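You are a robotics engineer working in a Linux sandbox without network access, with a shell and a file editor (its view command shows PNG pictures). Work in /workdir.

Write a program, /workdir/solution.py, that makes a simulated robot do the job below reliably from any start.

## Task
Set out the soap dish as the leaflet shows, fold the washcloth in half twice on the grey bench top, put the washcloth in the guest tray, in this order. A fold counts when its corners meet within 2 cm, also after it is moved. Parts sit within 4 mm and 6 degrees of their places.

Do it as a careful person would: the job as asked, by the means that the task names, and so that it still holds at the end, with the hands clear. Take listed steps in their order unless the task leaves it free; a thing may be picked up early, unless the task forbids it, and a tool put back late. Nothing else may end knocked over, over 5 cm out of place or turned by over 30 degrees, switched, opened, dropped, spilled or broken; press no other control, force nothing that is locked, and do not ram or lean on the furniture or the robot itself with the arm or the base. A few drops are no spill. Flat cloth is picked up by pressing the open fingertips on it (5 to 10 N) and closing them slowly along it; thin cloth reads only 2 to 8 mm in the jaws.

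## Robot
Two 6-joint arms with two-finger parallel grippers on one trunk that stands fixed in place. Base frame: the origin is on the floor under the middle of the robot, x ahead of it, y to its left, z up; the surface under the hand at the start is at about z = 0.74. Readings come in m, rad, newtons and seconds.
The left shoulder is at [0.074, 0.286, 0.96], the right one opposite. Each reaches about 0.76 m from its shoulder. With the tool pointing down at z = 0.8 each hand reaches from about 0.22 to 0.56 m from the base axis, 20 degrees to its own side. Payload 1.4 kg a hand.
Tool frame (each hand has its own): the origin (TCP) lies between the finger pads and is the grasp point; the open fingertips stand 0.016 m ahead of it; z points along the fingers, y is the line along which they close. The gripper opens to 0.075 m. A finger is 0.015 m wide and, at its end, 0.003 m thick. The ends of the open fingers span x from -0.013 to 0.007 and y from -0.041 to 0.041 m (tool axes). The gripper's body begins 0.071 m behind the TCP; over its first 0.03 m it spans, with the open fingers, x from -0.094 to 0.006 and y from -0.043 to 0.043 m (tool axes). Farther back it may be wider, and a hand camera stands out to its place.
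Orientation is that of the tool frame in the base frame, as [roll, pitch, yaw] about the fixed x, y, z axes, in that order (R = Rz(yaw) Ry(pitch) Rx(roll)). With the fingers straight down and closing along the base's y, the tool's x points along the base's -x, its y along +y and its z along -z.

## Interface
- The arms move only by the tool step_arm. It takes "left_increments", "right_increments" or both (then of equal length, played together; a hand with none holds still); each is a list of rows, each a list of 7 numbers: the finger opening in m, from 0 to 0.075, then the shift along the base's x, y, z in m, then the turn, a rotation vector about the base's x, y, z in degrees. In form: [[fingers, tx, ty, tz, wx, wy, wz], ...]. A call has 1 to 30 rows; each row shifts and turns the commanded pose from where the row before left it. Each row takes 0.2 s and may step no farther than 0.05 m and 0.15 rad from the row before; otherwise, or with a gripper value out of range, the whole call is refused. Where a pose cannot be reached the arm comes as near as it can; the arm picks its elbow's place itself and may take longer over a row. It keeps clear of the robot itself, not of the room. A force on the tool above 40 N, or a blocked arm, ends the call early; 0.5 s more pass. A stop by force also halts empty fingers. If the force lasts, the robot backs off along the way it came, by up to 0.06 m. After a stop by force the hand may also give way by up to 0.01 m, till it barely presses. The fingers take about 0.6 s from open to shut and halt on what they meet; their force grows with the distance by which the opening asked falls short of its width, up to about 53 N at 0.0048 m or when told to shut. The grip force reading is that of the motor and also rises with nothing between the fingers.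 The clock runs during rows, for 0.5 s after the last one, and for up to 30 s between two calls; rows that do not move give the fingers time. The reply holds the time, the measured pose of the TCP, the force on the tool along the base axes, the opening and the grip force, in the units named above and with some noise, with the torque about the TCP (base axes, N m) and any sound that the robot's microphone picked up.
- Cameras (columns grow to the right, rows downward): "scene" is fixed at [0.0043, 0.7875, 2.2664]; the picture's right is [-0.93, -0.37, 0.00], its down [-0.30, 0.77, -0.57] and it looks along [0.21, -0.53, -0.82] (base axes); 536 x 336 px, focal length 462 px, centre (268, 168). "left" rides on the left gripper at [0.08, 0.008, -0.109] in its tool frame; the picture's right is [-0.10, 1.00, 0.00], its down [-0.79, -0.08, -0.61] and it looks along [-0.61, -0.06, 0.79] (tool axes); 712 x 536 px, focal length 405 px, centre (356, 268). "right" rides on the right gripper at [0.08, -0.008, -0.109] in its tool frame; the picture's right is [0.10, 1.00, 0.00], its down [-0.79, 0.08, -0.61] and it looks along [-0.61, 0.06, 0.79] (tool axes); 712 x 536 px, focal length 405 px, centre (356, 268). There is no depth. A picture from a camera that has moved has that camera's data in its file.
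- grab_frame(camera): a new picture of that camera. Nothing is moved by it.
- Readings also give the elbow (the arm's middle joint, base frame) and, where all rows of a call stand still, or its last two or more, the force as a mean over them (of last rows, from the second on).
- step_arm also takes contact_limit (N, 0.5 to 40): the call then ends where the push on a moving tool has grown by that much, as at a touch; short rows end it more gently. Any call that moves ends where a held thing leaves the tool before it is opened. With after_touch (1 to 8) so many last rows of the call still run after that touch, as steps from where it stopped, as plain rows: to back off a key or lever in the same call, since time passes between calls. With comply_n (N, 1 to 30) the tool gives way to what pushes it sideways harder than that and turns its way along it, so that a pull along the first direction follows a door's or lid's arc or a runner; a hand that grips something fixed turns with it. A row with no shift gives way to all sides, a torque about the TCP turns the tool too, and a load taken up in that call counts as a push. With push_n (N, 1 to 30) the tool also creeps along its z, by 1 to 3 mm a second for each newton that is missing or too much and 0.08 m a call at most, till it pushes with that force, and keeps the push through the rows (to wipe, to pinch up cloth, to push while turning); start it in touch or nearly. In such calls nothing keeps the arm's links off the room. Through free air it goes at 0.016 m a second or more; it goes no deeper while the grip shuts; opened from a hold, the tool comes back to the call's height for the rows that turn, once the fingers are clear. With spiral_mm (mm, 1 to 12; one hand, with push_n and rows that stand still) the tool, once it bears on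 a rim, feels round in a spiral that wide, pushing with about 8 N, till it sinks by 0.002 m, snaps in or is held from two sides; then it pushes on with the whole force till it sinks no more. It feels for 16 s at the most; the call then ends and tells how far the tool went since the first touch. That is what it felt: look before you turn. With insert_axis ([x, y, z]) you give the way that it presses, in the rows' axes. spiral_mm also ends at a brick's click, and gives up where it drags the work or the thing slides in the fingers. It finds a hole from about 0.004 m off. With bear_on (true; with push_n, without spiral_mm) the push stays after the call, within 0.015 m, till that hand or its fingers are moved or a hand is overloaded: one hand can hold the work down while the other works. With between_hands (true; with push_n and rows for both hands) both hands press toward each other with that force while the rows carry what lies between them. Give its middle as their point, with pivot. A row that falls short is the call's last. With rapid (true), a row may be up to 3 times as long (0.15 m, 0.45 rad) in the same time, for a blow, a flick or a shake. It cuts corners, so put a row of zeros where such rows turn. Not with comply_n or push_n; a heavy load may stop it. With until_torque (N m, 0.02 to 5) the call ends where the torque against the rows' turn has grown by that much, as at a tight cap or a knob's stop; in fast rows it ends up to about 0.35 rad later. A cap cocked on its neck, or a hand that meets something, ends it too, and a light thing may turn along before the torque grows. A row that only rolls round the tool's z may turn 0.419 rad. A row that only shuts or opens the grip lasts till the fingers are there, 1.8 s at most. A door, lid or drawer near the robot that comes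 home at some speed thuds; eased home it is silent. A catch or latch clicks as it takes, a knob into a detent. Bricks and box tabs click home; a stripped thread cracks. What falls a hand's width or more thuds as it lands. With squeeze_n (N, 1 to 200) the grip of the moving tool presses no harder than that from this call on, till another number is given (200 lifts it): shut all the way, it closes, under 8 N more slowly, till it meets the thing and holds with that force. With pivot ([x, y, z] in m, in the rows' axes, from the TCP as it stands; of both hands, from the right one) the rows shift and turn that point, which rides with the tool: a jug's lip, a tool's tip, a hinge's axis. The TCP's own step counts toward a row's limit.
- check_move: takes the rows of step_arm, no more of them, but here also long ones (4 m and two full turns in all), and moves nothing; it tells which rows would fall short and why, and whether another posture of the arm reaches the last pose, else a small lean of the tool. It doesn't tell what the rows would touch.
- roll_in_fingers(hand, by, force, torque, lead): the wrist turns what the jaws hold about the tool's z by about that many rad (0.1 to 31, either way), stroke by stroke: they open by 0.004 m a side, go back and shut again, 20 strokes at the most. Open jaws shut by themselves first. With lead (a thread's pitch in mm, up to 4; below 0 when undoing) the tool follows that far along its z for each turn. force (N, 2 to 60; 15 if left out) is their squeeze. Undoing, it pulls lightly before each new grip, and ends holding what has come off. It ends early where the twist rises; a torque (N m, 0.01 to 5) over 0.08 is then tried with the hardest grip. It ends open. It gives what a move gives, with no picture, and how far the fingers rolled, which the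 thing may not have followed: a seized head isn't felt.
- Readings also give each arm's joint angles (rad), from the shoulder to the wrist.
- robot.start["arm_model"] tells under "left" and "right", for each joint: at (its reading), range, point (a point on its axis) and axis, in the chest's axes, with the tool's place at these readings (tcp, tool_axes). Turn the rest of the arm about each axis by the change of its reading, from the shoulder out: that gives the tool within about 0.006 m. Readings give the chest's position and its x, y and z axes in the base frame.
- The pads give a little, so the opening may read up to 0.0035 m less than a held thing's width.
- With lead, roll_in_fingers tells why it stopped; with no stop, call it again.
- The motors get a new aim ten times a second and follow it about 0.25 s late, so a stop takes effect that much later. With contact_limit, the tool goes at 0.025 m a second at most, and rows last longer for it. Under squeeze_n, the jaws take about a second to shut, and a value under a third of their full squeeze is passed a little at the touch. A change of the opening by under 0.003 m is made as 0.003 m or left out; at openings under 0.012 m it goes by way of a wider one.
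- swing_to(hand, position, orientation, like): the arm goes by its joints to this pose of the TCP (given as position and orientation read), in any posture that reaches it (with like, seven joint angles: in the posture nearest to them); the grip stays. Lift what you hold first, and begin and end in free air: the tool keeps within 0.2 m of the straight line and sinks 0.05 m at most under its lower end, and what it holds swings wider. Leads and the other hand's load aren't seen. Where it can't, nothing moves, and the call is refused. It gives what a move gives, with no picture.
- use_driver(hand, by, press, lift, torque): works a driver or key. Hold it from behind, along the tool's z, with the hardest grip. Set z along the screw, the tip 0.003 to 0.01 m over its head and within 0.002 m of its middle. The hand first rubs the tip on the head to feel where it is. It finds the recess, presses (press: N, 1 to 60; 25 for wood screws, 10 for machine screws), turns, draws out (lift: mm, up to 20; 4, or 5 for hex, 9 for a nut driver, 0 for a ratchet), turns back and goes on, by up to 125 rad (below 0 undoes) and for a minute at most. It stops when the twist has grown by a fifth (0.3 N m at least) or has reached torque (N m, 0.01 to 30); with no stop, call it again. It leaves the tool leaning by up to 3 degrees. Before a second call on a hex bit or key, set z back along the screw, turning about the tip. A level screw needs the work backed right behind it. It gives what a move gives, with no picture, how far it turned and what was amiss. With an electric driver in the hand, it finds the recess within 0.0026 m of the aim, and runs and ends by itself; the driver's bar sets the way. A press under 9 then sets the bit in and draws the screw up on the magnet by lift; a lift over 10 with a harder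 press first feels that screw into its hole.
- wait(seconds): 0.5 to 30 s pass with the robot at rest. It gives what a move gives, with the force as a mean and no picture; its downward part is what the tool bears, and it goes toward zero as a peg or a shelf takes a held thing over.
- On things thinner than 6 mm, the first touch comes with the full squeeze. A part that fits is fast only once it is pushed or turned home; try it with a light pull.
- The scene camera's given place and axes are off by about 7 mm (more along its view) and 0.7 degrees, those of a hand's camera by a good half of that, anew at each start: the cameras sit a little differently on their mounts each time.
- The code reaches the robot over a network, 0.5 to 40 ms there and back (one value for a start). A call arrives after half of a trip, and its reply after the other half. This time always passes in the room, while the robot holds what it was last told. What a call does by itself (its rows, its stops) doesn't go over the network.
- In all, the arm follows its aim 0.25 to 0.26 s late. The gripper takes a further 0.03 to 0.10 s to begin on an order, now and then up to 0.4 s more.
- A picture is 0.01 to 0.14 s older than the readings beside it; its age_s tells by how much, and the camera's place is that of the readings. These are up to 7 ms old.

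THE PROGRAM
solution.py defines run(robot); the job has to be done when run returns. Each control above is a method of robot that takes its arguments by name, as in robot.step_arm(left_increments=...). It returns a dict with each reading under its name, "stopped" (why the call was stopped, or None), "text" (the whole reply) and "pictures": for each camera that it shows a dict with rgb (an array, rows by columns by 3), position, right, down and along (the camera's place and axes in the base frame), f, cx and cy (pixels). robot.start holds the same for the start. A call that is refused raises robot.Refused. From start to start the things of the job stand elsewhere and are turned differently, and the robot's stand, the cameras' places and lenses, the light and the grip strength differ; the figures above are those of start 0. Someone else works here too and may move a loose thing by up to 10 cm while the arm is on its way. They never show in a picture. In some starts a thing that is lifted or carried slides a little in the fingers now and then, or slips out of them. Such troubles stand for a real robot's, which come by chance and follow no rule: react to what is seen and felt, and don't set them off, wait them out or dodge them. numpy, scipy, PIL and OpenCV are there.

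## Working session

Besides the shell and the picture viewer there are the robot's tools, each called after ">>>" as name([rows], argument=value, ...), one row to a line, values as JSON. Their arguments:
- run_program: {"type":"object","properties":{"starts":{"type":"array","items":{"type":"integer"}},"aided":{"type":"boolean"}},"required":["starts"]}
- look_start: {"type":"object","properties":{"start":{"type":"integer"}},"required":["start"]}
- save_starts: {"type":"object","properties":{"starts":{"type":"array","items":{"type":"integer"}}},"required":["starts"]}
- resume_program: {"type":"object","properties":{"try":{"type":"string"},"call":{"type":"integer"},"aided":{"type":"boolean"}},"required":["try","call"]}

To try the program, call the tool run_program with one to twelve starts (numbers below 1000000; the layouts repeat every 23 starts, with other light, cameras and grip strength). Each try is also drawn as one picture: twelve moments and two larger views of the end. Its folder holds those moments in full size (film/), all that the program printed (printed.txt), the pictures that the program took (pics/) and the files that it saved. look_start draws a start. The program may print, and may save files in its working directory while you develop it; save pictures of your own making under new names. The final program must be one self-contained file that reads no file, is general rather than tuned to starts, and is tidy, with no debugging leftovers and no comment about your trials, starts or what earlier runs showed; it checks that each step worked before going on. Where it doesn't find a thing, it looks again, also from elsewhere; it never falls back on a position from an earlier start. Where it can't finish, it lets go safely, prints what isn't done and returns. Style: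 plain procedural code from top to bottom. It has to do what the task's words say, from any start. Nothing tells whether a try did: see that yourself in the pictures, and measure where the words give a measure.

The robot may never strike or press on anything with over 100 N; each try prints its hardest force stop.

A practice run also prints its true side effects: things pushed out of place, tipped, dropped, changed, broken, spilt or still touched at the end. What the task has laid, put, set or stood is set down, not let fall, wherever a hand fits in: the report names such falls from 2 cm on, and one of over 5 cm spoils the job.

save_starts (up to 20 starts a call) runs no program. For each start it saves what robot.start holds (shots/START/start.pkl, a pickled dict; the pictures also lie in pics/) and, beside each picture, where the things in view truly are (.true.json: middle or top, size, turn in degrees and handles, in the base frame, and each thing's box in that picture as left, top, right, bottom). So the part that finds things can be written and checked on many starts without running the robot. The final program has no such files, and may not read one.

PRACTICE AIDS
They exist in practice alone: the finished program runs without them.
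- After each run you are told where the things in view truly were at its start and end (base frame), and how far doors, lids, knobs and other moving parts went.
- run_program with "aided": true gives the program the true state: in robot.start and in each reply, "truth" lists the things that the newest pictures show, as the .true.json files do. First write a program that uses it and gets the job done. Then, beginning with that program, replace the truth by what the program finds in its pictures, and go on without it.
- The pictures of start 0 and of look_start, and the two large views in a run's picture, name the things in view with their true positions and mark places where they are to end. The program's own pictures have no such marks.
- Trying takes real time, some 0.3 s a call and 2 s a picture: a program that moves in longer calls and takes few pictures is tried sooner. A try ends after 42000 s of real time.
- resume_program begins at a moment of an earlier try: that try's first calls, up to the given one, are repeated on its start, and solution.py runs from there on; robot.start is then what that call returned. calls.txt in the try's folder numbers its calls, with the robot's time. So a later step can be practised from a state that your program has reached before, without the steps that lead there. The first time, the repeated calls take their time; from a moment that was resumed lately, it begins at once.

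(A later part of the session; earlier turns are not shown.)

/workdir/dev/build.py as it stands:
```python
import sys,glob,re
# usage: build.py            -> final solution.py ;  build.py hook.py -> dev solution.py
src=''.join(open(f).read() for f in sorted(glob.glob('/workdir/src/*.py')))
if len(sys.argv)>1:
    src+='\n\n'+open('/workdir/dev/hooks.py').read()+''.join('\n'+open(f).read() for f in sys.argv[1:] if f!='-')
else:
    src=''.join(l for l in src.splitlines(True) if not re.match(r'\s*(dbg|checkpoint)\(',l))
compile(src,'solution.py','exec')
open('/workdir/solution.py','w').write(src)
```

```bash
cd /workdir; cat src/50_cloth.py | head -420
```

```text
# ------------------------------------------------------------------ seeing the cloth

SIDE = 0.272    # of the cloth when it lies flat
FINE = 0.001    # cell of its outline

# By the number of its folds: the size of the cloth's outline, what that may be off, and the level of its edge.
FOLDED_SIZE = np.array([(0.276, 0.276), (0.139, 0.280), (0.139, 0.145)])
FOLDED_PLAY = np.array([(0.011, 0.011), (0.007, 0.011), (0.009, 0.009)])
EDGE_LEVEL = (0.002, 0.006, 0.012)


def cloth_outline(views, middle, level=0.002, span=0.3):
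    """The outline of the green patch near middle that all the views agree on: points 1 mm apart,
    anticlockwise, and for each whether it is the cloth's own edge and not that of a view."""
    grid = grid_over(middle[:2] - span, middle[:2] + span, FINE)
    green, seen = np.ones(grid.shape[:2], bool), np.zeros(grid.shape[:2], bool)
    for view in views:
        view = view | {"blind": ndimage.maximum_filter(view["blind"], 15)}
        tone, shown = from_above(view, cv2.blur(shade(view, GREEN), (3, 3)), BENCH_Z + level, grid)
        green &= (tone > 0.27) | (shown == 0)
        seen |= shown > 0
    mask = cv2.morphologyEx((green & seen).astype(np.uint8), cv2.MORPH_CLOSE, np.ones((3, 3)))
    _, labels, stats, centres = cv2.connectedComponentsWithStats(cv2.morphologyEx(mask, cv2.MORPH_OPEN, np.ones((3, 3))))
    pieces = (stats[:, cv2.CC_STAT_AREA] > 800) & (np.linalg.norm(centres * FINE - span, axis=1) < 0.2)
    mask = (pieces[labels] & (labels > 0)).astype(np.uint8)
    if not mask.any():
        return None
    mask |= cv2.fillConvexPoly(0 * mask, cv2.convexHull(cv2.findNonZero(mask)), 1) & ~seen
    contour = max(cv2.findContours(mask, cv2.RETR_EXTERNAL, cv2.CHAIN_APPROX_NONE)[0], key=cv2.contourArea)
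    if cv2.contourArea(contour) * FINE ** 2 < 0.004:
        return None
    columns, rows = contour[::-1 if cv2.contourArea(contour, True) > 0 else 1, 0].T
    points = ndimage.gaussian_filter1d(grid[rows, columns], 1.0, axis=0, mode="wrap")
    along = np.cumsum(np.linalg.norm(points - np.roll(points, 1, 0), axis=1))
    even = np.searchsorted(along, np.arange(0, along[-1], FINE))
    sure = ndimage.minimum_filter(seen, 7, mode="constant")[rows, columns]
    return {"points": points[even], "sure": sure[even], "area": cv2.contourArea(contour) * FINE ** 2,
            "middle": np.r_[(points.min(0) + points.max(0)) / 2, BENCH_Z]}


def grip_points(outline):
    """The outline's corners, and some places between them: for each its place, its heading into the cloth,
    and how unlike a square's corner it is."""
    points = outline["points"] @ [1, 1j]
    legs = {count: (np.roll(points, -count) - points, np.roll(points, count) - points) for count in (12, 32)}
    near, far = (np.angle(behind / (ahead + 1e-9)) % (2 * np.pi) for ahead, behind in legs.values())
    costs = (np.maximum(near - 95 * DEG, 0) / (15 * DEG)) ** 2 + ((far - 90 * DEG) / (25 * DEG)) ** 2
    sharp = (near + far == ndimage.minimum_filter1d(near + far, 41, mode="wrap")) & (np.maximum(near, far) < 135 * DEG)
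    blunt = (np.arange(len(points)) % 30 == 0) & (far < 190 * DEG) & ~ndimage.maximum_filter1d(sharp, 41, mode="wrap")
    usable = ndimage.minimum_filter1d(outline["sure"], 25, mode="wrap") & (bench_margin(outline["points"]) > -0.005)
    return [{"place": np.r_[outline["points"][i], BENCH_Z], "inwards": np.angle(legs[32][0][i]) + far[i] / 2,
             "cost": min(costs[i], 10) if sharp[i] else 12} for i in np.flatnonzero((sharp | blunt) & usable)]


def box_of(outline, yaw=0.0):
    """The four straight sides that follow an outline, as a box whose x axis is near yaw: its pose, size and
    corners (near right, far right, far left, near left), and how far the outline strays from it."""
    points = outline["points"]
    angle = cv2.minAreaRect((points * 1000).astype(np.float32))[2] * DEG
    axes = yaw_matrix(yaw + wrap(angle - yaw, np.pi / 2))[:2, :2]
    local = points @ axes
    low, high = local.min(0), local.max(0)
    lines = {}
    for axis in (0, 1):
        inner = outline["sure"] & (abs(local[:, 1 - axis] - (low + high)[1 - axis] / 2) < 0.42 * (high - low)[1 - axis])
        for end, edge in ((-1, low[axis]), (1, high[axis])):
            side = local[inner & (abs(local[:, axis] - edge) < 0.25 * (high - low)[axis])]
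            lines[axis, end] = np.polyfit(side[:, 1 - axis], side[:, axis], 1) if len(side) > 30 else (0.0, edge)
    corners = []
    for sx, sy in ((-1, -1), (1, -1), (1, 1), (-1, 1)):
        (a, b), (c, d) = lines[0, sx], lines[1, sy]
        corners.append(axes @ np.linalg.solve([[1, -a], [-c, 1]], [b, d]))
    corners = np.c_[corners, np.full(4, BENCH_Z)]
    along, across = np.array([[-1, 1, 1, -1], [-1, -1, 1, 1]]) @ corners / 2
    both = unit(along) + unit(np.cross(across, UP))
    strays = [abs(cv2.pointPolygonTest(corners[:, :2].astype(np.float32), point, True))
              for point in points[outline["sure"]].tolist()]
    return {"pose": (corners.mean(0), yaw_matrix(np.arctan2(both[1], both[0]))), "corners": corners,
            "size": np.linalg.norm([along, across], axis=1), "stray": max(strays, default=1.0),
            "gaps": np.linalg.norm(points - corners[:, None, :2], axis=2).min(1)}


def lies_folded(box, folds, slack=1.0):
    """Whether a box is that of the cloth with so many neat folds."""
    size = box["size"] if folds == 1 else np.sort(box["size"])
    return max(*(abs(size - FOLDED_SIZE[folds]) / FOLDED_PLAY[folds]), box["stray"] / 0.008, box["gaps"].max() / 0.011) < slack


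def look_at_cloth(middle, folds):
    """The cloth's outline in pictures from both hands, with the fingers shut and out of the way."""
    for _ in range(3):
        views = []
        for hand in HANDS:
            ARM[hand]["grip"] = 0.0
            views.append(go_look(hand, np.r_[middle[:2], BENCH_Z], 0.42 - 0.05 * folds, lean=-25 * DEG, above=(5 + 4 * folds) * DEG))
        outline = cloth_outline([view for view in views if view], middle, EDGE_LEVEL[folds])
        if not outline or np.linalg.norm((outline["middle"] - middle)[:2]) < 0.06:
            break
        middle = outline["middle"]
    dbg("BOX", folds, bx(outline and box_of(outline)), outline and outline["area"] / SIDE ** 2, cloth_log(f"look {folds}"))
    return outline


def find_cloth(folds=0):
    """Looks for the cloth where the fixed camera shows it, and then all over the bench."""
    for hand in HANDS:
        park(hand)
    middle = work_place(SIDE / 2)
    rough = cloth_outline([look("scene")], middle, span=0.36)
    for place in ([rough["middle"]] if rough else []) + [middle, middle - 0.15 * Y, middle + 0.15 * Y]:
        outline = look_at_cloth(place, folds)
        if outline:
            return outline
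    return None


def work_place(half_width):
    """The middle of the free part of the bench that both hands reach, for a cloth of this half width."""
    position, axes = THINGS["tray"]
    tray_edge = position[1] + abs(axes[1, :2]) @ SHAPES["tray"]["size"][:2] / 2
    y = min(max(0.02, tray_edge + half_width + 0.04), BENCH["left"] - half_width - 0.03)
    return np.array([max(BENCH["front"] + 0.165, 0.41), y, BENCH_Z])


def fold_place(half_width):
    """Where the middle of a fold is laid down, with the rest of the cloth beyond it."""
    return np.array([max(BENCH["front"] + 0.05, 0.315), work_place(half_width)[1], BENCH_Z])


# ------------------------------------------------------------------ handling the cloth

TRY = {}


def clears_stand(hand, pose):
    """Whether the hand's camera keeps ahead of the robot's own stand, or above it."""
    tcp = chain(hand, joints_for(hand, [pose])[0][0])[0]
    camera = tcp[0] + tcp[1] @ (ARM[hand]["camera"][0] + TIP)
    return camera[0] > 0.2 or camera[2] > 0.885


def pinch_pose(hand, point, yaw, least=10 * DEG):
    """The fingertips' pose for a pinch at this point, leaning as little as the reach allows; or None."""
    for lean in [*np.arange(least, 33 * DEG, 2 * DEG), 4 * DEG]:
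        pose = point, tool_axes(yaw, lean)
        if in_reach(hand, [pose, raised(pose, 0.06)], 0.06) and clears_stand(hand, pose):
            return pose
    return None


def glide(stops, step=0.02, **options):
    """Takes the fingertips through these poses without a halt, tipping the tools where the reach needs it.
    If the call is cut short, they go on from where they are."""
    last, paths = {hand: hand_pose(hand) for hand in stops[0]}, {hand: [] for hand in stops[0]}
    for stop in stops:
        count = 1 + int(max(apart(last[hand], pose, 0.18) for hand, pose in stop.items()) / step)
        for hand, pose in stop.items():
            paths[hand] += [lifted_joints(hand, between(last[hand], pose, (i + 1) / count)) for i in range(count)]
        last = stop
    for _ in range(3):
        if follow(paths, **options):
            break
        reached = sum(np.linalg.norm(path - ARM[hand]["q"], axis=1) for hand, path in paths.items()).argmin()
        paths = {hand: path[reached:] for hand, path in paths.items()}


def shifted(poses, shift):
    return {hand: (pose[0] + shift, pose[1]) for hand, pose in poses.items()}


def holds_cloth(hands):
    return all(ARM[hand]["width"] > 0.001 for hand in hands)


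def hover_over(hand, pose, opening, level=0.002, height=0.06):
    """Goes over a place where the cloth is to be pinched, and gives its outline as seen from there."""
    ARM[hand]["grip"] = opening
    travel(hand, raised(pose, height), 0.84)
    return cloth_outline([still_look(hand)], pose[0], level)


def poise(poses):
    """Brings the fingertips to these poses with care that both stand equally high."""
    move(poses, 0.012)
    for slack in (0.0015, 0.0015, 0.0018, 0.0022, 0.003):
        off = {hand: joints_for(hand, [pose])[0] for hand, pose in poses.items() if apart(hand_pose(hand), pose, 0.12) > slack}
        if off:
            follow(off)


def shut_slowly(hands):
    widths = {hand: min(ARM[hand]["width"], ARM[hand]["grip"]) for hand in hands}
    steps = np.arange(1, 3 + max(max(widths.values()) - 0.012, 0) // 0.004) * 0.004
    return send({hand: still_rows(list(np.where(width - steps > 0.0119, width - steps, 0.0)) + [0.0, 0.0])
                 for hand, width in widths.items()}, squeeze_n=200)


def pinch(poses, thickness=0.003, force=7):
    """Presses the open fingertips on the cloth and closes them slowly along it."""
    poise(shifted(poses, (thickness + 0.007) * UP))
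    dbg("over", pinch_log(poses))
    move(shifted(poses, (thickness - 0.002) * UP), 0.005, touching=True)
    for _ in range(3):
        press(poses, force)
        dbg("pressed", pinch_log(poses))
        if shut_slowly(poses):
            break
    dbg("closed", pinch_log(poses))
    for hand in poses:
        ARM[hand]["grip"] = 0.0
    return holds_cloth(poses)


def release(hands, opening=0.03):
    """Opens the fingers on cloth that lies on something, and draws them back clear of it."""
    for hand in hands:
        ARM[hand]["grip"] = opening
    for _ in range(2):
        if send({hand: still_rows([opening] * 3) for hand in hands}):
            break
    poses = {hand: hand_pose(hand) for hand in hands}
    glide([{hand: (pose[0] + 0.06 * UP - 0.07 * pose[1][:, 2] * [1, 1, 0], pose[1]) for hand, pose in poses.items()}], 0.014)


def drape(ends, way, path):
    """Lays down cloth that hangs from the hands, so that it trails behind them. They go along way to the
    poses ends; path tells how far before and how high over these they pass."""
    stops = [shifted(ends, height * UP - before * way) for before, height in path]
    glide(stops[:1], rest=3)
    dbg("hanging", cloth_log("hanging"), [ps(hand_pose(hand)) for hand in ends])
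    glide(stops[1:], 0.015)
    dbg("draped", pinch_log(stops[-1]), cloth_log("draped"))
    held = holds_cloth(ends)
    release(ends)
    return held


def path_onto_bench(length, thickness):
    """A path for drape that drags the lower edge a good way, so that no corner stays tucked under."""
    return [(length + 0.085, length + 0.022), (length + 0.06, length - 0.008), (length, length - 0.032),
            (0.04, 0.04), (0.0, 0.008 + thickness)]


# ------------------------------------------------------------------ spreading the cloth

def corner_grip(hand, corner, way):
    """How to pinch a corner so that it lies untwisted once the hands have drawn the cloth along way:
    the cost, the pose of the pinch and the hand's last heading; None if out of reach."""
    side = 1 if hand == "left" else -1
    for cost, across in enumerate(np.array([0, 20, 45, -20, 70, -45, 90]) * DEG):
        twist, last = side * way[0] * across, 90 * DEG + way[0] * (45 * DEG - across)
        inset = 0.022 + 0.003 * abs(np.sin(2 * twist)) - 0.003 * np.sin(twist) ** 2
        point = corner["place"] + inset * heading(corner["inwards"] - 10 * DEG * np.sin(2 * twist))
        pose = last < 120 * DEG and pinch_pose(hand, point, corner["inwards"] + twist)
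        if pose:
            return corner["cost"] + 0.3 * cost, pose, -side * np.clip(last, 40 * DEG, 90 * DEG)
    return None


def choose_corners(outline, tried):
    """The two places of the outline that most likely are the ends of one of the cloth's edges, and the way to
    draw them. tried lists pairs of places that have been taken before, with what that counts against them."""
    points, plans = grip_points(outline), []
    grips = {(hand, i, sign): corner_grip(hand, point, sign * X)
             for hand in HANDS for i, point in enumerate(points) for sign in (-1, 1)}
    for (i, left), (j, right) in permutations(enumerate(points), 2):
        edge = left["place"] - right["place"]
        sign = 1 if np.cross(edge, outline["points"].mean(0) @ np.eye(2, 3) - right["place"])[2] > 0 else -1
        pair = grips["left", i, sign], grips["right", j, sign]
        if all(pair) and 0.16 < np.linalg.norm(edge) < SIDE + 0.025 and unit(edge)[1] > 0.4:
            cost = pair[0][0] + pair[1][0] - np.linalg.norm(edge) / 0.03 - 5 * unit(edge)[1] + sign
            cost += sum(blame for *ends, blame in tried if np.linalg.norm(np.array(ends) - [left["place"], right["place"]]) < 0.05)
            plans.append((cost, {"left": left, "right": right}, sign * X))
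    dbg("corners", [(c["place"][:2].round(3).tolist(), round(c["inwards"] / DEG), round(float(c["cost"]), 1)) for c in points if c["cost"] < 12])
    dbg("pairs", [(round(float(p[0]), 1), p[1]["left"]["place"][:2].round(3).tolist(), p[1]["right"]["place"][:2].round(3).tolist(), int(p[2][0])) for p in sorted(plans, key=lambda p: p[0])[:3]])
    return min(plans, key=lambda plan: plan[0])[1:] if plans else None


def pinch_corner(hand, corner, way):
    """Goes over a corner, chooses the pinch anew from what shows there, and lifts the corner a little.
    Gives the hand's heading for laying it down, or None."""
    grip = corner_grip(hand, corner, way)
    for _ in range(3):
        outline = hover_over(hand, grip[1], 0.03)
        near = [(point["cost"] + (np.linalg.norm(point["place"] - corner["place"]) / 0.012) ** 2, point)
                for point in (grip_points(outline) if outline else [])]
        cost, corner = min(near, key=lambda entry: entry[0], default=(np.inf, None))
        grip = cost < 18 and corner_grip(hand, corner, way)
        dbg("corner", hand, cost, corner, grip and (ps(grip[1]), grip[2] / DEG))
        if not grip:
            break
        pinch({hand: grip[1]})
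        glide([{hand: raised(grip[1], 0.025)}], 0.01)
        if holds_cloth([hand]):
            return grip[2]
    return None


def trail_out(hand):
    """Lays down cloth that hangs from one hand, drawn out aslant so that its corners show."""
    side = 1 if hand == "left" else -1
    way = heading(side * 140 * DEG)
    park(OTHER[hand])
    drape({hand: (work_place(SIDE / 2) + 0.17 * way, tool_axes(-side * 50 * DEG, 10 * DEG))}, way,
          [(0.34, 0.37), (0.31, 0.3), (0.12, 0.09), (0.0, 0.012)])


def spread(corners, way):
    """Lifts the cloth by two corners, stretches their edge and draws it down flat onto the bench.
    Gives the two places where these corners then lie."""
    places, middle = [corners[hand]["place"] for hand in HANDS], work_place(SIDE / 2)
    park("right")
    yaws = {"left": pinch_corner("left", corners["left"], way)}
    if not yaws["left"]:
        return places
    edge = places[0] - places[1]
    aside = min(np.linalg.norm(edge) + 0.03, 0.25) * heading(np.clip(np.arctan2(edge[1], edge[0]), 70 * DEG, 110 * DEG))
    glide([{"left": (places[1] + aside + 0.025 * UP, tool_axes(-80 * DEG, 25 * DEG))}], 0.012)
    dbg("aside", cloth_log("aside"))
    yaws["right"] = pinch_corner("right", corners["right"], way)
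    if not yaws["right"]:
        release(["left"])
        return places

    def parted(half, x=0.38, z=BENCH_Z + 0.3):
        lean = np.interp(half, (0.05, 0.11), (30, 16)) * DEG
        return {hand: (np.array([x, middle[1] + side * half, z]), tool_axes(yaws[hand], lean)) for hand, side in zip(HANDS, (1, -1))}

    half = min(np.linalg.norm(hand_pose("left")[0] - hand_pose("right")[0]) / 2, 0.106)
    glide([{hand: raised(hand_pose(hand), 0.08) for hand in HANDS}, parted(half)])
    while half < 0.165 and holds_cloth(HANDS) and (hand_pose("left")[0] - hand_pose("right")[0])[1] / 2 > half - 0.003:
        half += 0.006
        glide([parted(half)])
        dbg("stretch", half, (hand_pose("left")[0] - hand_pose("right")[0]) / 2)
    if not holds_cloth(HANDS):
        trail_out(max(HANDS, key=lambda hand: ARM[hand]["width"]))
        return places
    ends = parted(half, middle[0] + 0.125 * way[0], BENCH_Z)
    sweep = ((0.28, 0.29), (0.25, 0.24), (0.2, 0.205), (0.08, 0.2))   # combs the lower corners backwards
    glide([shifted(ends, height * UP - before * way) for before, height in sweep])
    glide([shifted(ends, 0.29 * UP - 0.08 * way)])
    drape(ends, way, [(0.3, 0.29), (0.275, 0.245), (0.22, 0.19), (0.115, 0.085), (0.0, 0.012)])
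    return [ends[hand][0] + 0.016 * (way + side * Y) for hand, side in zip(HANDS, (1, -1))]


def shake_out(outline):
    """Lifts the cloth by one corner, so that it falls open, and lays it down on the free part of the bench."""
    grips = [(corner_grip(hand, point, -X), hand, point) for hand in HANDS for point in grip_points(outline)]
    grip, hand, point = min(grips, key=lambda entry: entry[0][0] if entry[0] else np.inf, default=(None,) * 3)
    if grip:
        park(OTHER[hand])
        if pinch_corner(hand, point, -X):
            glide([{hand: raised(hand_pose(hand), 0.32)}])
            trail_out(hand)


def lay_flat(outline, tried):
    """Spreads the cloth till the pictures show it flat. Gives its last outline, and whether it is."""
    for attempt in range(10):
        if not outline or lies_folded(box_of(outline), 0, 1 + 0.1 * attempt):
            return outline, bool(outline)
        choice = choose_corners(outline, tried)
        places = spread(*choice) if choice else shake_out(outline)
        outline = find_cloth()
        if outline and places:
            tried = tried + [(*places, 1.5 + 20 * max(1 - outline["area"] / SIDE ** 2, 0))]
    return outline, False


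# ------------------------------------------------------------------ folding the cloth

def box_near(outline, box):
    """The box as a closer look shows it, if it still lies there."""
    seen = outline and box_of(outline, yaw_of(box["pose"][1]))
    dbg("box near", bx(seen))
    return seen if seen and np.linalg.norm(seen["pose"][0] - box["pose"][0]) < 0.03 else None


def close_view(hand, box):
    """A close picture from one hand that shows all of the box."""
    middle, ARM[hand]["grip"] = box["pose"][0], 0.0
    swing = yaw_of(box["pose"][1]) - bearing(hand, middle)
    return go_look(hand, middle, 0.14 + 0.6 * box["size"].max(), swing, -12 * DEG, above=16 * DEG)


def box_in(view, box, level):
    return view and box_near(cloth_outline([view], box["pose"][0], level), box)


def side_grip(hand, box):
    """The pose for a pinch at the middle of the box's left or right side."""
    side = 1 if hand == "left" else -1
    axes = box["pose"][1]
    point = box["corners"][[2, 3] if hand == "left" else [0, 1]].mean(0) + axes @ [0.0035 + 0.0015 * side, -side * 0.02, 0]
    return pinch_pose(hand, point, yaw_of(axes) - side * np.pi / 2, 12 * DEG)


def pinch_sides(box, opening):
    poses = {}
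    for hand in HANDS:
        pose = side_grip(hand, box)
        seen = pose and box_near(hover_over(hand, pose, opening), box)
        poses[hand] = seen and side_grip(hand, seen)
        if not poses[hand]:
            return None
    dbg("fold 1 at", [ps(p) for p in poses.values()])
    if pinch(poses):
        dbg("pinched", cloth_log("pinched"), look("left") and look("right") and "")
        return poses
    return release(HANDS)


def fold_first(box):
    """Pinches the flat cloth at the middle of both sides, lifts it till the halves hang together, and lays it down."""
    poses = pinch_sides(box, TRY["opening1"])
    if not poses:
        return False
    length = SIDE / 2 - TRY["opening1"] / 2 + 0.003
```

```bash
cd /workdir; python3 dev/build.py dev/e12.py; python3 -m py_compile solution.py && echo ok
```

```text
ok
```

>>> run_program(starts=[23,24,25,27,29,30,31,34,35,38,40,45], aided=true)

```text
start 23: the program ran to its end; ended at 1500 s after 820 calls; force stops 0; side effects: washcloth is still touched; picture: runs/031_start23/film.png
truly, at the start (base frame, m): guest tray middle [0.485, -0.297, 0.753], turned -57.0 degrees; soap dish middle [0.413, 0.224, 0.749], turned -151.0 degrees; slatted soap rest middle [0.559, -0.079, 0.751], turned -10.0 degrees; soap bar middle [0.637, 0.025, 0.753], turned 18.0 degrees; washcloth middle [0.409, 0.01, 0.758], its own corners [[0.441, 0.012, 0.743], [0.488, -0.087, 0.743], [0.267, 0.005, 0.746], [0.412, 0.153, 0.744]], 43% lying open; grey bench top top [0.585, -0.45, 0.74], turned -90.0 degrees; guest tray top [0.453, -0.319, 0.745], turned -57.0 degrees; long peg middle [0.505, -0.517, 0.783], turned -90.0 degrees; long peg middle [0.505, -0.565, 0.783], turned -90.0 degrees
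truly, at the end (base frame, m): guest tray middle [0.488, -0.296, 0.753], turned -57.0 degrees; soap dish middle [0.573, -0.242, 0.754], turned 123.0 degrees; slatted soap rest middle [0.572, -0.241, 0.76], turned -57.0 degrees; soap bar middle [0.572, -0.242, 0.784], turned -57.0 degrees; washcloth middle [0.33, 0.037, 0.754], its own corners [[0.317, 0.125, 0.755], [0.386, 0.099, 0.743], [0.254, -0.016, 0.743], [0.23, -0.024, 0.742]], 39% lying open; grey bench top top [0.585, -0.45, 0.74], turned -90.0 degrees
dish True 164 rest True 229 soap True 351 d[1,1,0]0/0 r[0,0,0]0/0 s[0,0,0]0/0  | s s s s s F267 H9 Q12 S27 (-5, True) | s s time up

start 24: the program ran to its end; ended at 1632 s after 907 calls; force stops 1, the hardest at 74 N; side effects: guest dish is still touched; guest rack is still touched; washcloth is still touched; picture: runs/031_start24/film.png
truly, at the start (base frame, m): guest tray middle [0.504, -0.363, 0.753], turned 90.0 degrees; soap dish middle [0.483, 0.172, 0.749], turned -166.0 degrees; slatted soap rest middle [0.633, 0.049, 0.751], turned -159.0 degrees; soap bar middle [0.607, -0.176, 0.753], turned -124.0 degrees; washcloth middle [0.459, -0.04, 0.758], its own corners [[0.491, -0.038, 0.743], [0.538, -0.137, 0.743], [0.317, -0.045, 0.746], [0.462, 0.103, 0.744]], 43% lying open; grey bench top top [0.635, -0.5, 0.74], turned -90.0 degrees; guest tray top [0.543, -0.363, 0.745], turned 90.0 degrees
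truly, at the end (base frame, m): guest tray middle [0.505, -0.363, 0.753], turned 90.0 degrees; soap dish middle [0.267, -0.376, 0.98], turned 160.0 degrees; slatted soap rest middle [0.27, -0.374, 0.991], turned 160.0 degrees; soap bar middle [0.607, -0.176, 0.753], turned -124.0 degrees; washcloth middle [0.444, 0.088, 0.751], its own corners [[0.442, 0.117, 0.742], [0.392, 0.13, 0.748], [0.545, 0.076, 0.748], [0.604, 0.08, 0.743]], 42% lying open; grey bench top top [0.635, -0.5, 0.74], turned -90.0 degrees; guest tray top [0.544, -0.362, 0.745], turned 90.0 degrees; long peg middle [0.555, -0.567, 0.783], turned -90.0 degrees; peg deck middle [0.4, -0.695, 0.762], turned -90.0 degrees; long peg middle [0.555, -0.615, 0.783], turned -90.0 degrees
dish True 150 rest False 435 soap False 535 d[191,-135,193]77/6 r[194,-133,200]77/3 s[187,-202,-31]-34/0  | s s s s time up

start 25: the program ran to its end; ended at 1610 s after 867 calls; force stops 0; side effects: washcloth is still touched; picture: runs/031_start25/film.png
truly, at the start (base frame, m): guest tray middle [0.524, -0.28, 0.753], turned -116.0 degrees; soap dish middle [0.332, 0.191, 0.749], turned 78.0 degrees; slatted soap rest middle [0.609, -0.006, 0.751], turned 148.0 degrees; soap bar middle [0.545, 0.12, 0.753], turned -90.0 degrees; washcloth middle [0.459, 0.01, 0.758], its own corners [[0.491, 0.012, 0.743], [0.538, -0.087, 0.743], [0.317, 0.005, 0.746], [0.462, 0.153, 0.744]], 43% lying open; grey bench top top [0.635, -0.45, 0.74], turned -90.0 degrees; guest tray top [0.489, -0.263, 0.745], turned -116.0 degrees
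truly, at the end (base frame, m): guest tray middle [0.525, -0.28, 0.753], turned -116.0 degrees; soap dish middle [0.616, -0.323, 0.754], turned 64.0 degrees; slatted soap rest middle [0.614, -0.321, 0.76], turned -116.0 degrees; soap bar middle [0.616, -0.322, 0.784], turned -116.0 degrees; washcloth middle [0.538, -0.156, 0.853], its own corners [[0.597, -0.19, 0.78], [0.578, -0.196, 0.774], [0.604, -0.163, 0.818], [0.602, -0.182, 0.796]], 10% lying open; grey bench top top [0.635, -0.45, 0.74], turned -90.0 degrees; guest tray top [0.49, -0.263, 0.745], turned -116.0 degrees; guest tray leaflet middle [0.829, -0.163, 0.873], turned -92.0 degrees; long peg middle [0.555, -0.517, 0.783], turned -90.0 degrees; long peg middle [0.615, -0.541, 0.783], turned -90.0 degrees; long peg middle [0.555, -0.565, 0.783], turned -90.0 degrees; long peg block middle [0.585, -0.565, 0.75], turned -90.0 degrees
dish True 197 rest True 279 soap True 352 d[-1,1,0]0/0 r[-2,-2,0]0/0 s[-2,0,0]0/0  | s s s s s s s F267 H11 Q17 time up

start 27: the program ran to its end; ended at 1536 s after 816 calls; force stops 0; side effects: none; picture: runs/031_start27/film.png
truly, at the start (base frame, m): guest tray middle [0.5, -0.292, 0.753], turned 78.0 degrees; soap dish middle [0.566, -0.043, 0.749], turned 47.0 degrees; slatted soap rest middle [0.664, 0.23, 0.751], turned -94.0 degrees; soap bar middle [0.306, 0.276, 0.753], turned -106.0 degrees; washcloth middle [0.392, 0.045, 0.757], its own corners [[0.406, 0.042, 0.743], [0.469, -0.05, 0.743], [0.249, 0.06, 0.747], [0.407, 0.176, 0.744]], 44% lying open; grey bench top top [0.585, -0.4, 0.74], turned -90.0 degrees; guest tray top [0.538, -0.3, 0.745], turned 78.0 degrees
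truly, at the end (base frame, m): guest tray middle [0.5, -0.292, 0.753], turned 78.0 degrees; soap dish middle [0.402, -0.271, 0.754], turned 77.0 degrees; slatted soap rest middle [0.404, -0.273, 0.76], turned -103.0 degrees; soap bar middle [0.403, -0.273, 0.784], turned -102.0 degrees; washcloth middle [0.389, 0.145, 0.754], its own corners [[0.443, 0.07, 0.761], [0.446, 0.081, 0.743], [0.452, 0.077, 0.748], [0.447, 0.065, 0.753]], 27% lying open; grey bench top top [0.585, -0.4, 0.74], turned -90.0 degrees; guest tray top [0.538, -0.3, 0.745], turned 78.0 degrees; long peg middle [0.505, -0.467, 0.783], turned -90.0 degrees; peg deck middle [0.35, -0.595, 0.762], turned -90.0 degrees; long peg middle [0.505, -0.515, 0.783], turned -90.0 degrees; long peg middle [0.505, -0.563, 0.783], turned -90.0 degrees; long peg middle [0.565, -0.491, 0.783], turned -90.0 degrees; long peg block middle [0.535, -0.515, 0.75], turned -90.0 degrees; long peg middle [0.565, -0.539, 0.783], turned -90.0 degrees
dish True 130 rest True 222 soap True 305 d[0,0,0]-1/0 r[-1,-2,0]-1/0 s[-2,-1,0]0/0  | s s s s s s s s F267 H7 time up

start 29: the program ran to its end; ended at 1603 s after 848 calls; force stops 0; side effects: washcloth is still touched; picture: runs/031_start29/film.png
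truly, at the start (base frame, m): guest tray middle [0.505, -0.268, 0.753], turned -175.0 degrees; soap dish middle [0.364, 0.247, 0.749], turned -97.0 degrees; slatted soap rest middle [0.587, 0.1, 0.751], turned 71.0 degrees; soap bar middle [0.491, 0.258, 0.753], turned -36.0 degrees; washcloth middle [0.451, 0.018, 0.758], its own corners [[0.475, 0.025, 0.743], [0.539, -0.063, 0.743], [0.318, 0.022, 0.743], [0.462, 0.163, 0.744]], 44% lying open; grey bench top top [0.635, -0.4, 0.74], turned -90.0 degrees; guest tray top [0.502, -0.229, 0.745], turned -175.0 degrees
truly, at the end (base frame, m): guest tray middle [0.505, -0.268, 0.753], turned -175.0 degrees; soap dish middle [0.514, -0.367, 0.754], turned -175.0 degrees; slatted soap rest middle [0.514, -0.366, 0.76], turned 3.0 degrees; soap bar middle [0.514, -0.367, 0.784], turned -176.0 degrees; washcloth middle [0.377, 0.054, 0.977], its own corners [[0.392, 0.189, 0.946], [0.396, -0.079, 0.952], [0.335, -0.086, 0.904], [0.359, 0.19, 0.895]], 20% lying open; grey bench top top [0.635, -0.4, 0.74], turned -90.0 degrees; guest tray top [0.502, -0.229, 0.745], turned -175.0 degrees
dish True 158 rest True 253 soap True 326 d[0,-1,0]0/0 r[0,-2,0]-2/0 s[0,-1,0]-1/0  | s s s F248 H21 Q285 s s s time up

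start 30: the program ran to its end; ended at 1536 s after 805 calls; force stops 0; side effects: washcloth is still touched; picture: runs/031_start30/film.png
truly, at the start (base frame, m): guest tray middle [0.396, -0.222, 0.753], turned 85.0 degrees; soap dish middle [0.283, 0.263, 0.749], turned 129.0 degrees; slatted soap rest middle [0.527, 0.216, 0.751], turned -32.0 degrees; soap bar middle [0.545, -0.016, 0.753], turned -76.0 degrees; washcloth middle [0.359, 0.06, 0.758], its own corners [[0.391, 0.062, 0.743], [0.438, -0.037, 0.743], [0.217, 0.055, 0.746], [0.362, 0.204, 0.744]], 43% lying open; grey bench top top [0.535, -0.4, 0.74], turned -90.0 degrees; guest tray top [0.435, -0.225, 0.745], turned 85.0 degrees
truly, at the end (base frame, m): guest tray middle [0.396, -0.222, 0.753], turned 85.0 degrees; soap dish middle [0.296, -0.213, 0.754], turned -95.0 degrees; slatted soap rest middle [0.297, -0.212, 0.76], turned -95.0 degrees; soap bar middle [0.294, -0.213, 0.784], turned 86.0 degrees; washcloth middle [0.261, 0.128, 0.755], its own corners [[0.339, 0.156, 0.746], [0.212, -0.05, 0.743], [0.309, 0.159, 0.743], [0.347, 0.25, 0.761]], 29% lying open; grey bench top top [0.535, -0.4, 0.74], turned -90.0 degrees; guest tray top [0.435, -0.225, 0.745], turned 85.0 degrees
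dish True 199 rest True 291 soap True 351 d[0,0,0]0/0 r[1,-1,0]0/0 s[0,2,0]1/0  | s s s s s s s s s time up

start 31: the program ran to its end; ended at 1652 s after 914 calls; force stops 0; side effects: washcloth is still touched; picture: runs/031_start31/film.png
truly, at the start (base frame, m): guest tray middle [0.404, -0.291, 0.753], turned 91.0 degrees; soap dish middle [0.255, 0.217, 0.749], turned -97.0 degrees; slatted soap rest middle [0.556, 0.152, 0.751], turned 147.0 degrees; soap bar middle [0.391, 0.212, 0.753], turned 51.0 degrees; washcloth middle [0.359, 0.01, 0.758], its own corners [[0.391, 0.012, 0.743], [0.438, -0.087, 0.743], [0.217, 0.005, 0.746], [0.362, 0.154, 0.744]], 43% lying open; grey bench top top [0.535, -0.45, 0.74], turned -90.0 degrees; guest tray top [0.443, -0.29, 0.745], turned 91.0 degrees; guest tray leaflet middle [0.689, -0.219, 0.873], turned -95.0 degrees; long peg middle [0.455, -0.517, 0.783], turned -90.0 degrees
truly, at the end (base frame, m): guest tray middle [0.399, -0.286, 0.753], turned 89.0 degrees; soap dish middle [0.299, -0.283, 0.754], turned -91.0 degrees; slatted soap rest middle [0.299, -0.281, 0.76], turned 87.0 degrees; soap bar middle [0.305, -0.285, 0.784], turned 88.0 degrees; washcloth middle [0.373, -0.023, 0.751], its own corners [[0.304, -0.062, 0.742], [0.503, 0.058, 0.743], [0.48, 0.063, 0.749], [0.347, -0.024, 0.773]], 42% lying open; grey bench top top [0.535, -0.45, 0.74], turned -90.0 degrees; guest tray top [0.438, -0.287, 0.745], turned 89.0 degrees; long peg middle [0.455, -0.517, 0.783], turned -90.0 degrees; long peg middle [0.455, -0.565, 0.783], turned -90.0 degrees; peg deck middle [0.3, -0.645, 0.762], turned -90.0 degrees; long peg middle [0.515, -0.541, 0.783], turned -90.0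 degrees; long peg middle [0.455, -0.613, 0.783], turned -90.0 degrees; long peg block middle [0.485, -0.565, 0.75], turned -90.0 degrees; long peg middle [0.515, -0.589, 0.783], turned -90.0 degrees; guest tray leaflet middle [0.689, -0.219, 0.873], turned -95.0 degrees
dish True 141 rest True 258 soap False 427 d[0,0,0]0/0 r[2,-1,0]-1/0 s[-2,-6,0]-1/0  | s s s s F266 H6 Q25 S106 (11, False) | s time up

start 34: the program ran to its end; ended at 1331 s after 735 calls; force stops 0; side effects: none; picture: runs/031_start34/film.png
truly, at the start (base frame, m): guest tray middle [0.533, -0.338, 0.753], turned -3.0 degrees; soap dish middle [0.344, 0.152, 0.749], turned 78.0 degrees; slatted soap rest middle [0.611, -0.062, 0.751], turned -136.0 degrees; soap bar middle [0.655, 0.117, 0.753], turned -6.0 degrees; washcloth middle [0.459, -0.04, 0.758], its own corners [[0.491, -0.038, 0.743], [0.538, -0.137, 0.743], [0.317, -0.045, 0.746], [0.462, 0.103, 0.744]], 43% lying open; grey bench top top [0.635, -0.5, 0.74], turned -90.0 degrees; guest tray top [0.531, -0.377, 0.745], turned -3.0 degrees; long peg middle [0.555, -0.567, 0.783], turned -90.0 degrees; long peg middle [0.555, -0.615, 0.783], turned -90.0 degrees
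truly, at the end (base frame, m): guest tray middle [0.533, -0.338, 0.753], turned -3.0 degrees; soap dish middle [0.538, -0.237, 0.754], turned -4.0 degrees; slatted soap rest middle [0.538, -0.236, 0.76], turned 176.0 degrees; soap bar middle [0.538, -0.237, 0.784], turned -3.0 degrees; washcloth middle [0.494, 0.006, 0.747], its own corners [[0.447, 0.028, 0.748], [0.526, -0.093, 0.743], [0.602, 0.153, 0.743], [0.341, 0.103, 0.743]], 67% lying open; guest tray top [0.531, -0.376, 0.745], turned -3.0 degrees; long peg middle [0.555, -0.567, 0.783], turned -90.0 degrees; peg deck middle [0.4, -0.695, 0.762], turned -90.0 degrees; long peg middle [0.555, -0.615, 0.783], turned -90.0 degrees
dish True 136 rest True 203 soap True 278 d[0,1,0]-1/0 r[0,2,0]-1/0 s[0,1,0]0/0  | s s s s s s s s s s F130 gave up

start 35: the program ran to its end; ended at 1559 s after 827 calls; force stops 0; side effects: washcloth is still touched; picture: runs/031_start35/film.png
truly, at the start (base frame, m): guest tray middle [0.47, -0.227, 0.753], turned -13.0 degrees; soap dish middle [0.267, 0.277, 0.749], turned 141.0 degrees; slatted soap rest middle [0.526, 0.024, 0.751], turned 128.0 degrees; soap bar middle [0.417, 0.242, 0.753], turned 120.0 degrees; washcloth middle [0.379, 0.044, 0.758], its own corners [[0.395, 0.041, 0.743], [0.452, -0.054, 0.743], [0.238, 0.047, 0.745], [0.404, 0.175, 0.744]], 42% lying open; grey bench top top [0.535, -0.4, 0.74], turned -90.0 degrees; guest tray top [0.461, -0.265, 0.745], turned -13.0 degrees; long peg middle [0.455, -0.467, 0.783], turned -90.0 degrees; guest tray leaflet middle [0.74, 0.009, 0.873], turned -86.0 degrees
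truly, at the end (base frame, m): guest tray middle [0.47, -0.227, 0.753], turned -13.0 degrees; soap dish middle [0.492, -0.13, 0.754], turned -12.0 degrees; slatted soap rest middle [0.492, -0.131, 0.76], turned -13.0 degrees; soap bar middle [0.492, -0.13, 0.784], turned -13.0 degrees; washcloth middle [0.37, 0.232, 0.746], its own corners [[0.429, 0.364, 0.766], [0.436, 0.093, 0.751], [0.432, 0.094, 0.744], [0.43, 0.371, 0.75]], 50% lying open; grey bench top top [0.535, -0.4, 0.74], turned -90.0 degrees; guest tray top [0.461, -0.265, 0.745], turned -13.0 degrees; long peg middle [0.455, -0.467, 0.783], turned -90.0 degrees; long peg middle [0.455, -0.515, 0.783], turned -90.0 degrees; peg deck middle [0.3, -0.595, 0.762], turned -90.0 degrees; long peg middle [0.455, -0.563, 0.783], turned -90.0 degrees; long peg middle [0.515, -0.491, 0.783], turned -90.0 degrees; long peg block middle [0.485, -0.515, 0.75], turned -90.0 degrees; long peg middle [0.515, -0.539, 0.783], turned -90.0 degrees
dish True 176 rest True 253 soap True 323 d[0,-1,0]1/0 r[0,-2,0]0/0 s[0,-1,0]0/0  | s s s s F269 H6 Q278 s s F268 H5 time up

start 38: the program ran to its end; ended at 1679 s after 912 calls; force stops 0; side effects: washcloth is still touched; picture: runs/031_start38/film.png
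truly, at the start (base frame, m): guest tray middle [0.509, -0.336, 0.753], turned 106.0 degrees; soap dish middle [0.381, 0.151, 0.749], turned -165.0 degrees; slatted soap rest middle [0.695, 0.081, 0.751], turned 3.0 degrees; soap bar middle [0.51, 0.141, 0.753], turned -103.0 degrees; washcloth middle [0.409, -0.04, 0.758], its own corners [[0.441, -0.038, 0.743], [0.488, -0.137, 0.743], [0.267, -0.045, 0.746], [0.412, 0.103, 0.744]], 43% lying open; grey bench top top [0.585, -0.5, 0.74], turned -90.0 degrees; guest tray top [0.547, -0.325, 0.745], turned 106.0 degrees
truly, at the end (base frame, m): guest tray middle [0.52, -0.332, 0.753], turned 106.0 degrees; soap dish middle [0.425, -0.361, 0.754], turned 106.0 degrees; slatted soap rest middle [0.744, 0.153, 0.751], turned 0.0 degrees; soap bar middle [0.427, -0.36, 0.762], turned 104.0 degrees; washcloth middle [0.371, 0.041, 0.752], its own corners [[0.416, -0.043, 0.756], [0.417, -0.041, 0.75], [0.41, -0.038, 0.743], [0.413, -0.032, 0.765]], 26% lying open; grey bench top top [0.585, -0.5, 0.74], turned -90.0 degrees; guest tray top [0.558, -0.321, 0.745], turned 106.0 degrees; long peg middle [0.505, -0.567, 0.783], turned -90.0 degrees; long peg middle [0.505, -0.615, 0.783], turned -90.0 degrees; peg deck middle [0.35, -0.695, 0.762], turned -90.0 degrees; long peg middle [0.565, -0.591, 0.783], turned -90.0 degrees; long peg middle [0.505, -0.663, 0.783], turned -90.0 degrees; long peg block middle [0.535, -0.615, 0.75], turned -90.0 degrees
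dish True 128 rest False 211 soap False 489 d[-2,-1,0]0/0 r[404,-449,-9]74/0 s[-1,-3,-22]-2/0  | s s s s F267 H6 s F263 H8 Q11 time up

start 40: the program ran to its end; ended at 1963 s after 1145 calls; force stops 0; side effects: washcloth is still touched; picture: runs/031_start40/film.png
truly, at the start (base frame, m): guest tray middle [0.492, -0.37, 0.753], turned -91.0 degrees; soap dish middle [0.441, 0.166, 0.749], turned -65.0 degrees; slatted soap rest middle [0.622, -0.036, 0.751], turned -60.0 degrees; soap bar middle [0.541, 0.142, 0.753], turned -120.0 degrees; washcloth middle [0.468, -0.07, 0.758], its own corners [[0.478, -0.071, 0.743], [0.556, -0.155, 0.743], [0.337, -0.07, 0.743], [0.469, 0.076, 0.744]], 41% lying open; grey bench top top [0.635, -0.5, 0.74], turned -90.0 degrees; guest tray top [0.453, -0.369, 0.745], turned -91.0 degrees
truly, at the end (base frame, m): guest tray middle [0.492, -0.37, 0.753], turned -91.0 degrees; soap dish middle [0.592, -0.372, 0.754], turned 90.0 degrees; slatted soap rest middle [0.506, -0.316, 0.76], turned 28.0 degrees; soap bar middle [0.415, -0.517, 0.763], turned 94.0 degrees; washcloth middle [0.453, 0.021, 0.745], its own corners [[0.574, 0.151, 0.743], [0.553, -0.126, 0.745], [0.326, -0.106, 0.744], [0.364, 0.169, 0.747]], 84% lying open; grey bench top top [0.635, -0.5, 0.74], turned -90.0 degrees; guest tray top [0.453, -0.37, 0.745], turned -91.0 degrees; guest tray leaflet middle [0.83, -0.227, 0.873], turned -98.0 degrees
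dish True 185 rest False 379 soap False 798 d[0,0,0]1/0 r[-54,-87,-4]-61/5 s[148,-174,-31]5/17  | s s s s s F260 time up

start 45: the program ran to its end; ended at 1688 s after 887 calls; force stops 0; side effects: washcloth is still touched; picture: runs/031_start45/film.png
truly, at the start (base frame, m): guest tray middle [0.526, -0.193, 0.753], turned 94.0 degrees; soap dish middle [0.627, 0.335, 0.749], turned -98.0 degrees; slatted soap rest middle [0.564, 0.102, 0.751], turned 123.0 degrees; soap bar middle [0.319, 0.311, 0.753], turned -102.0 degrees; washcloth middle [0.409, 0.11, 0.758], its own corners [[0.441, 0.112, 0.743], [0.488, 0.013, 0.743], [0.267, 0.105, 0.746], [0.412, 0.254, 0.744]], 43% lying open; grey bench top top [0.585, -0.35, 0.74], turned -90.0 degrees; guest tray top [0.565, -0.19, 0.745], turned 94.0 degrees
truly, at the end (base frame, m): guest tray middle [0.525, -0.193, 0.753], turned 94.0 degrees; soap dish middle [0.425, -0.2, 0.754], turned -86.0 degrees; slatted soap rest middle [0.426, -0.201, 0.76], turned 94.0 degrees; soap bar middle [0.427, -0.202, 0.784], turned 96.0 degrees; washcloth middle [0.392, 0.082, 0.753], its own corners [[0.386, 0.243, 0.751], [0.444, -0.027, 0.75], [0.445, -0.085, 0.743], [0.506, 0.185, 0.743]], 55% lying open; grey bench top top [0.585, -0.35, 0.74], turned -90.0 degrees; guest tray top [0.564, -0.19, 0.745], turned 94.0 degrees; long peg middle [0.505, -0.417, 0.783], turned -90.0 degrees; guest tray leaflet middle [0.791, 0.024, 0.873], turned -90.0 degrees
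dish True 160 rest True 247 soap True 314 d[0,0,0]0/0 r[-1,-1,0]0/0 s[-2,-2,0]2/0  | s s s F267 H12 Q287 s s s s time up
```

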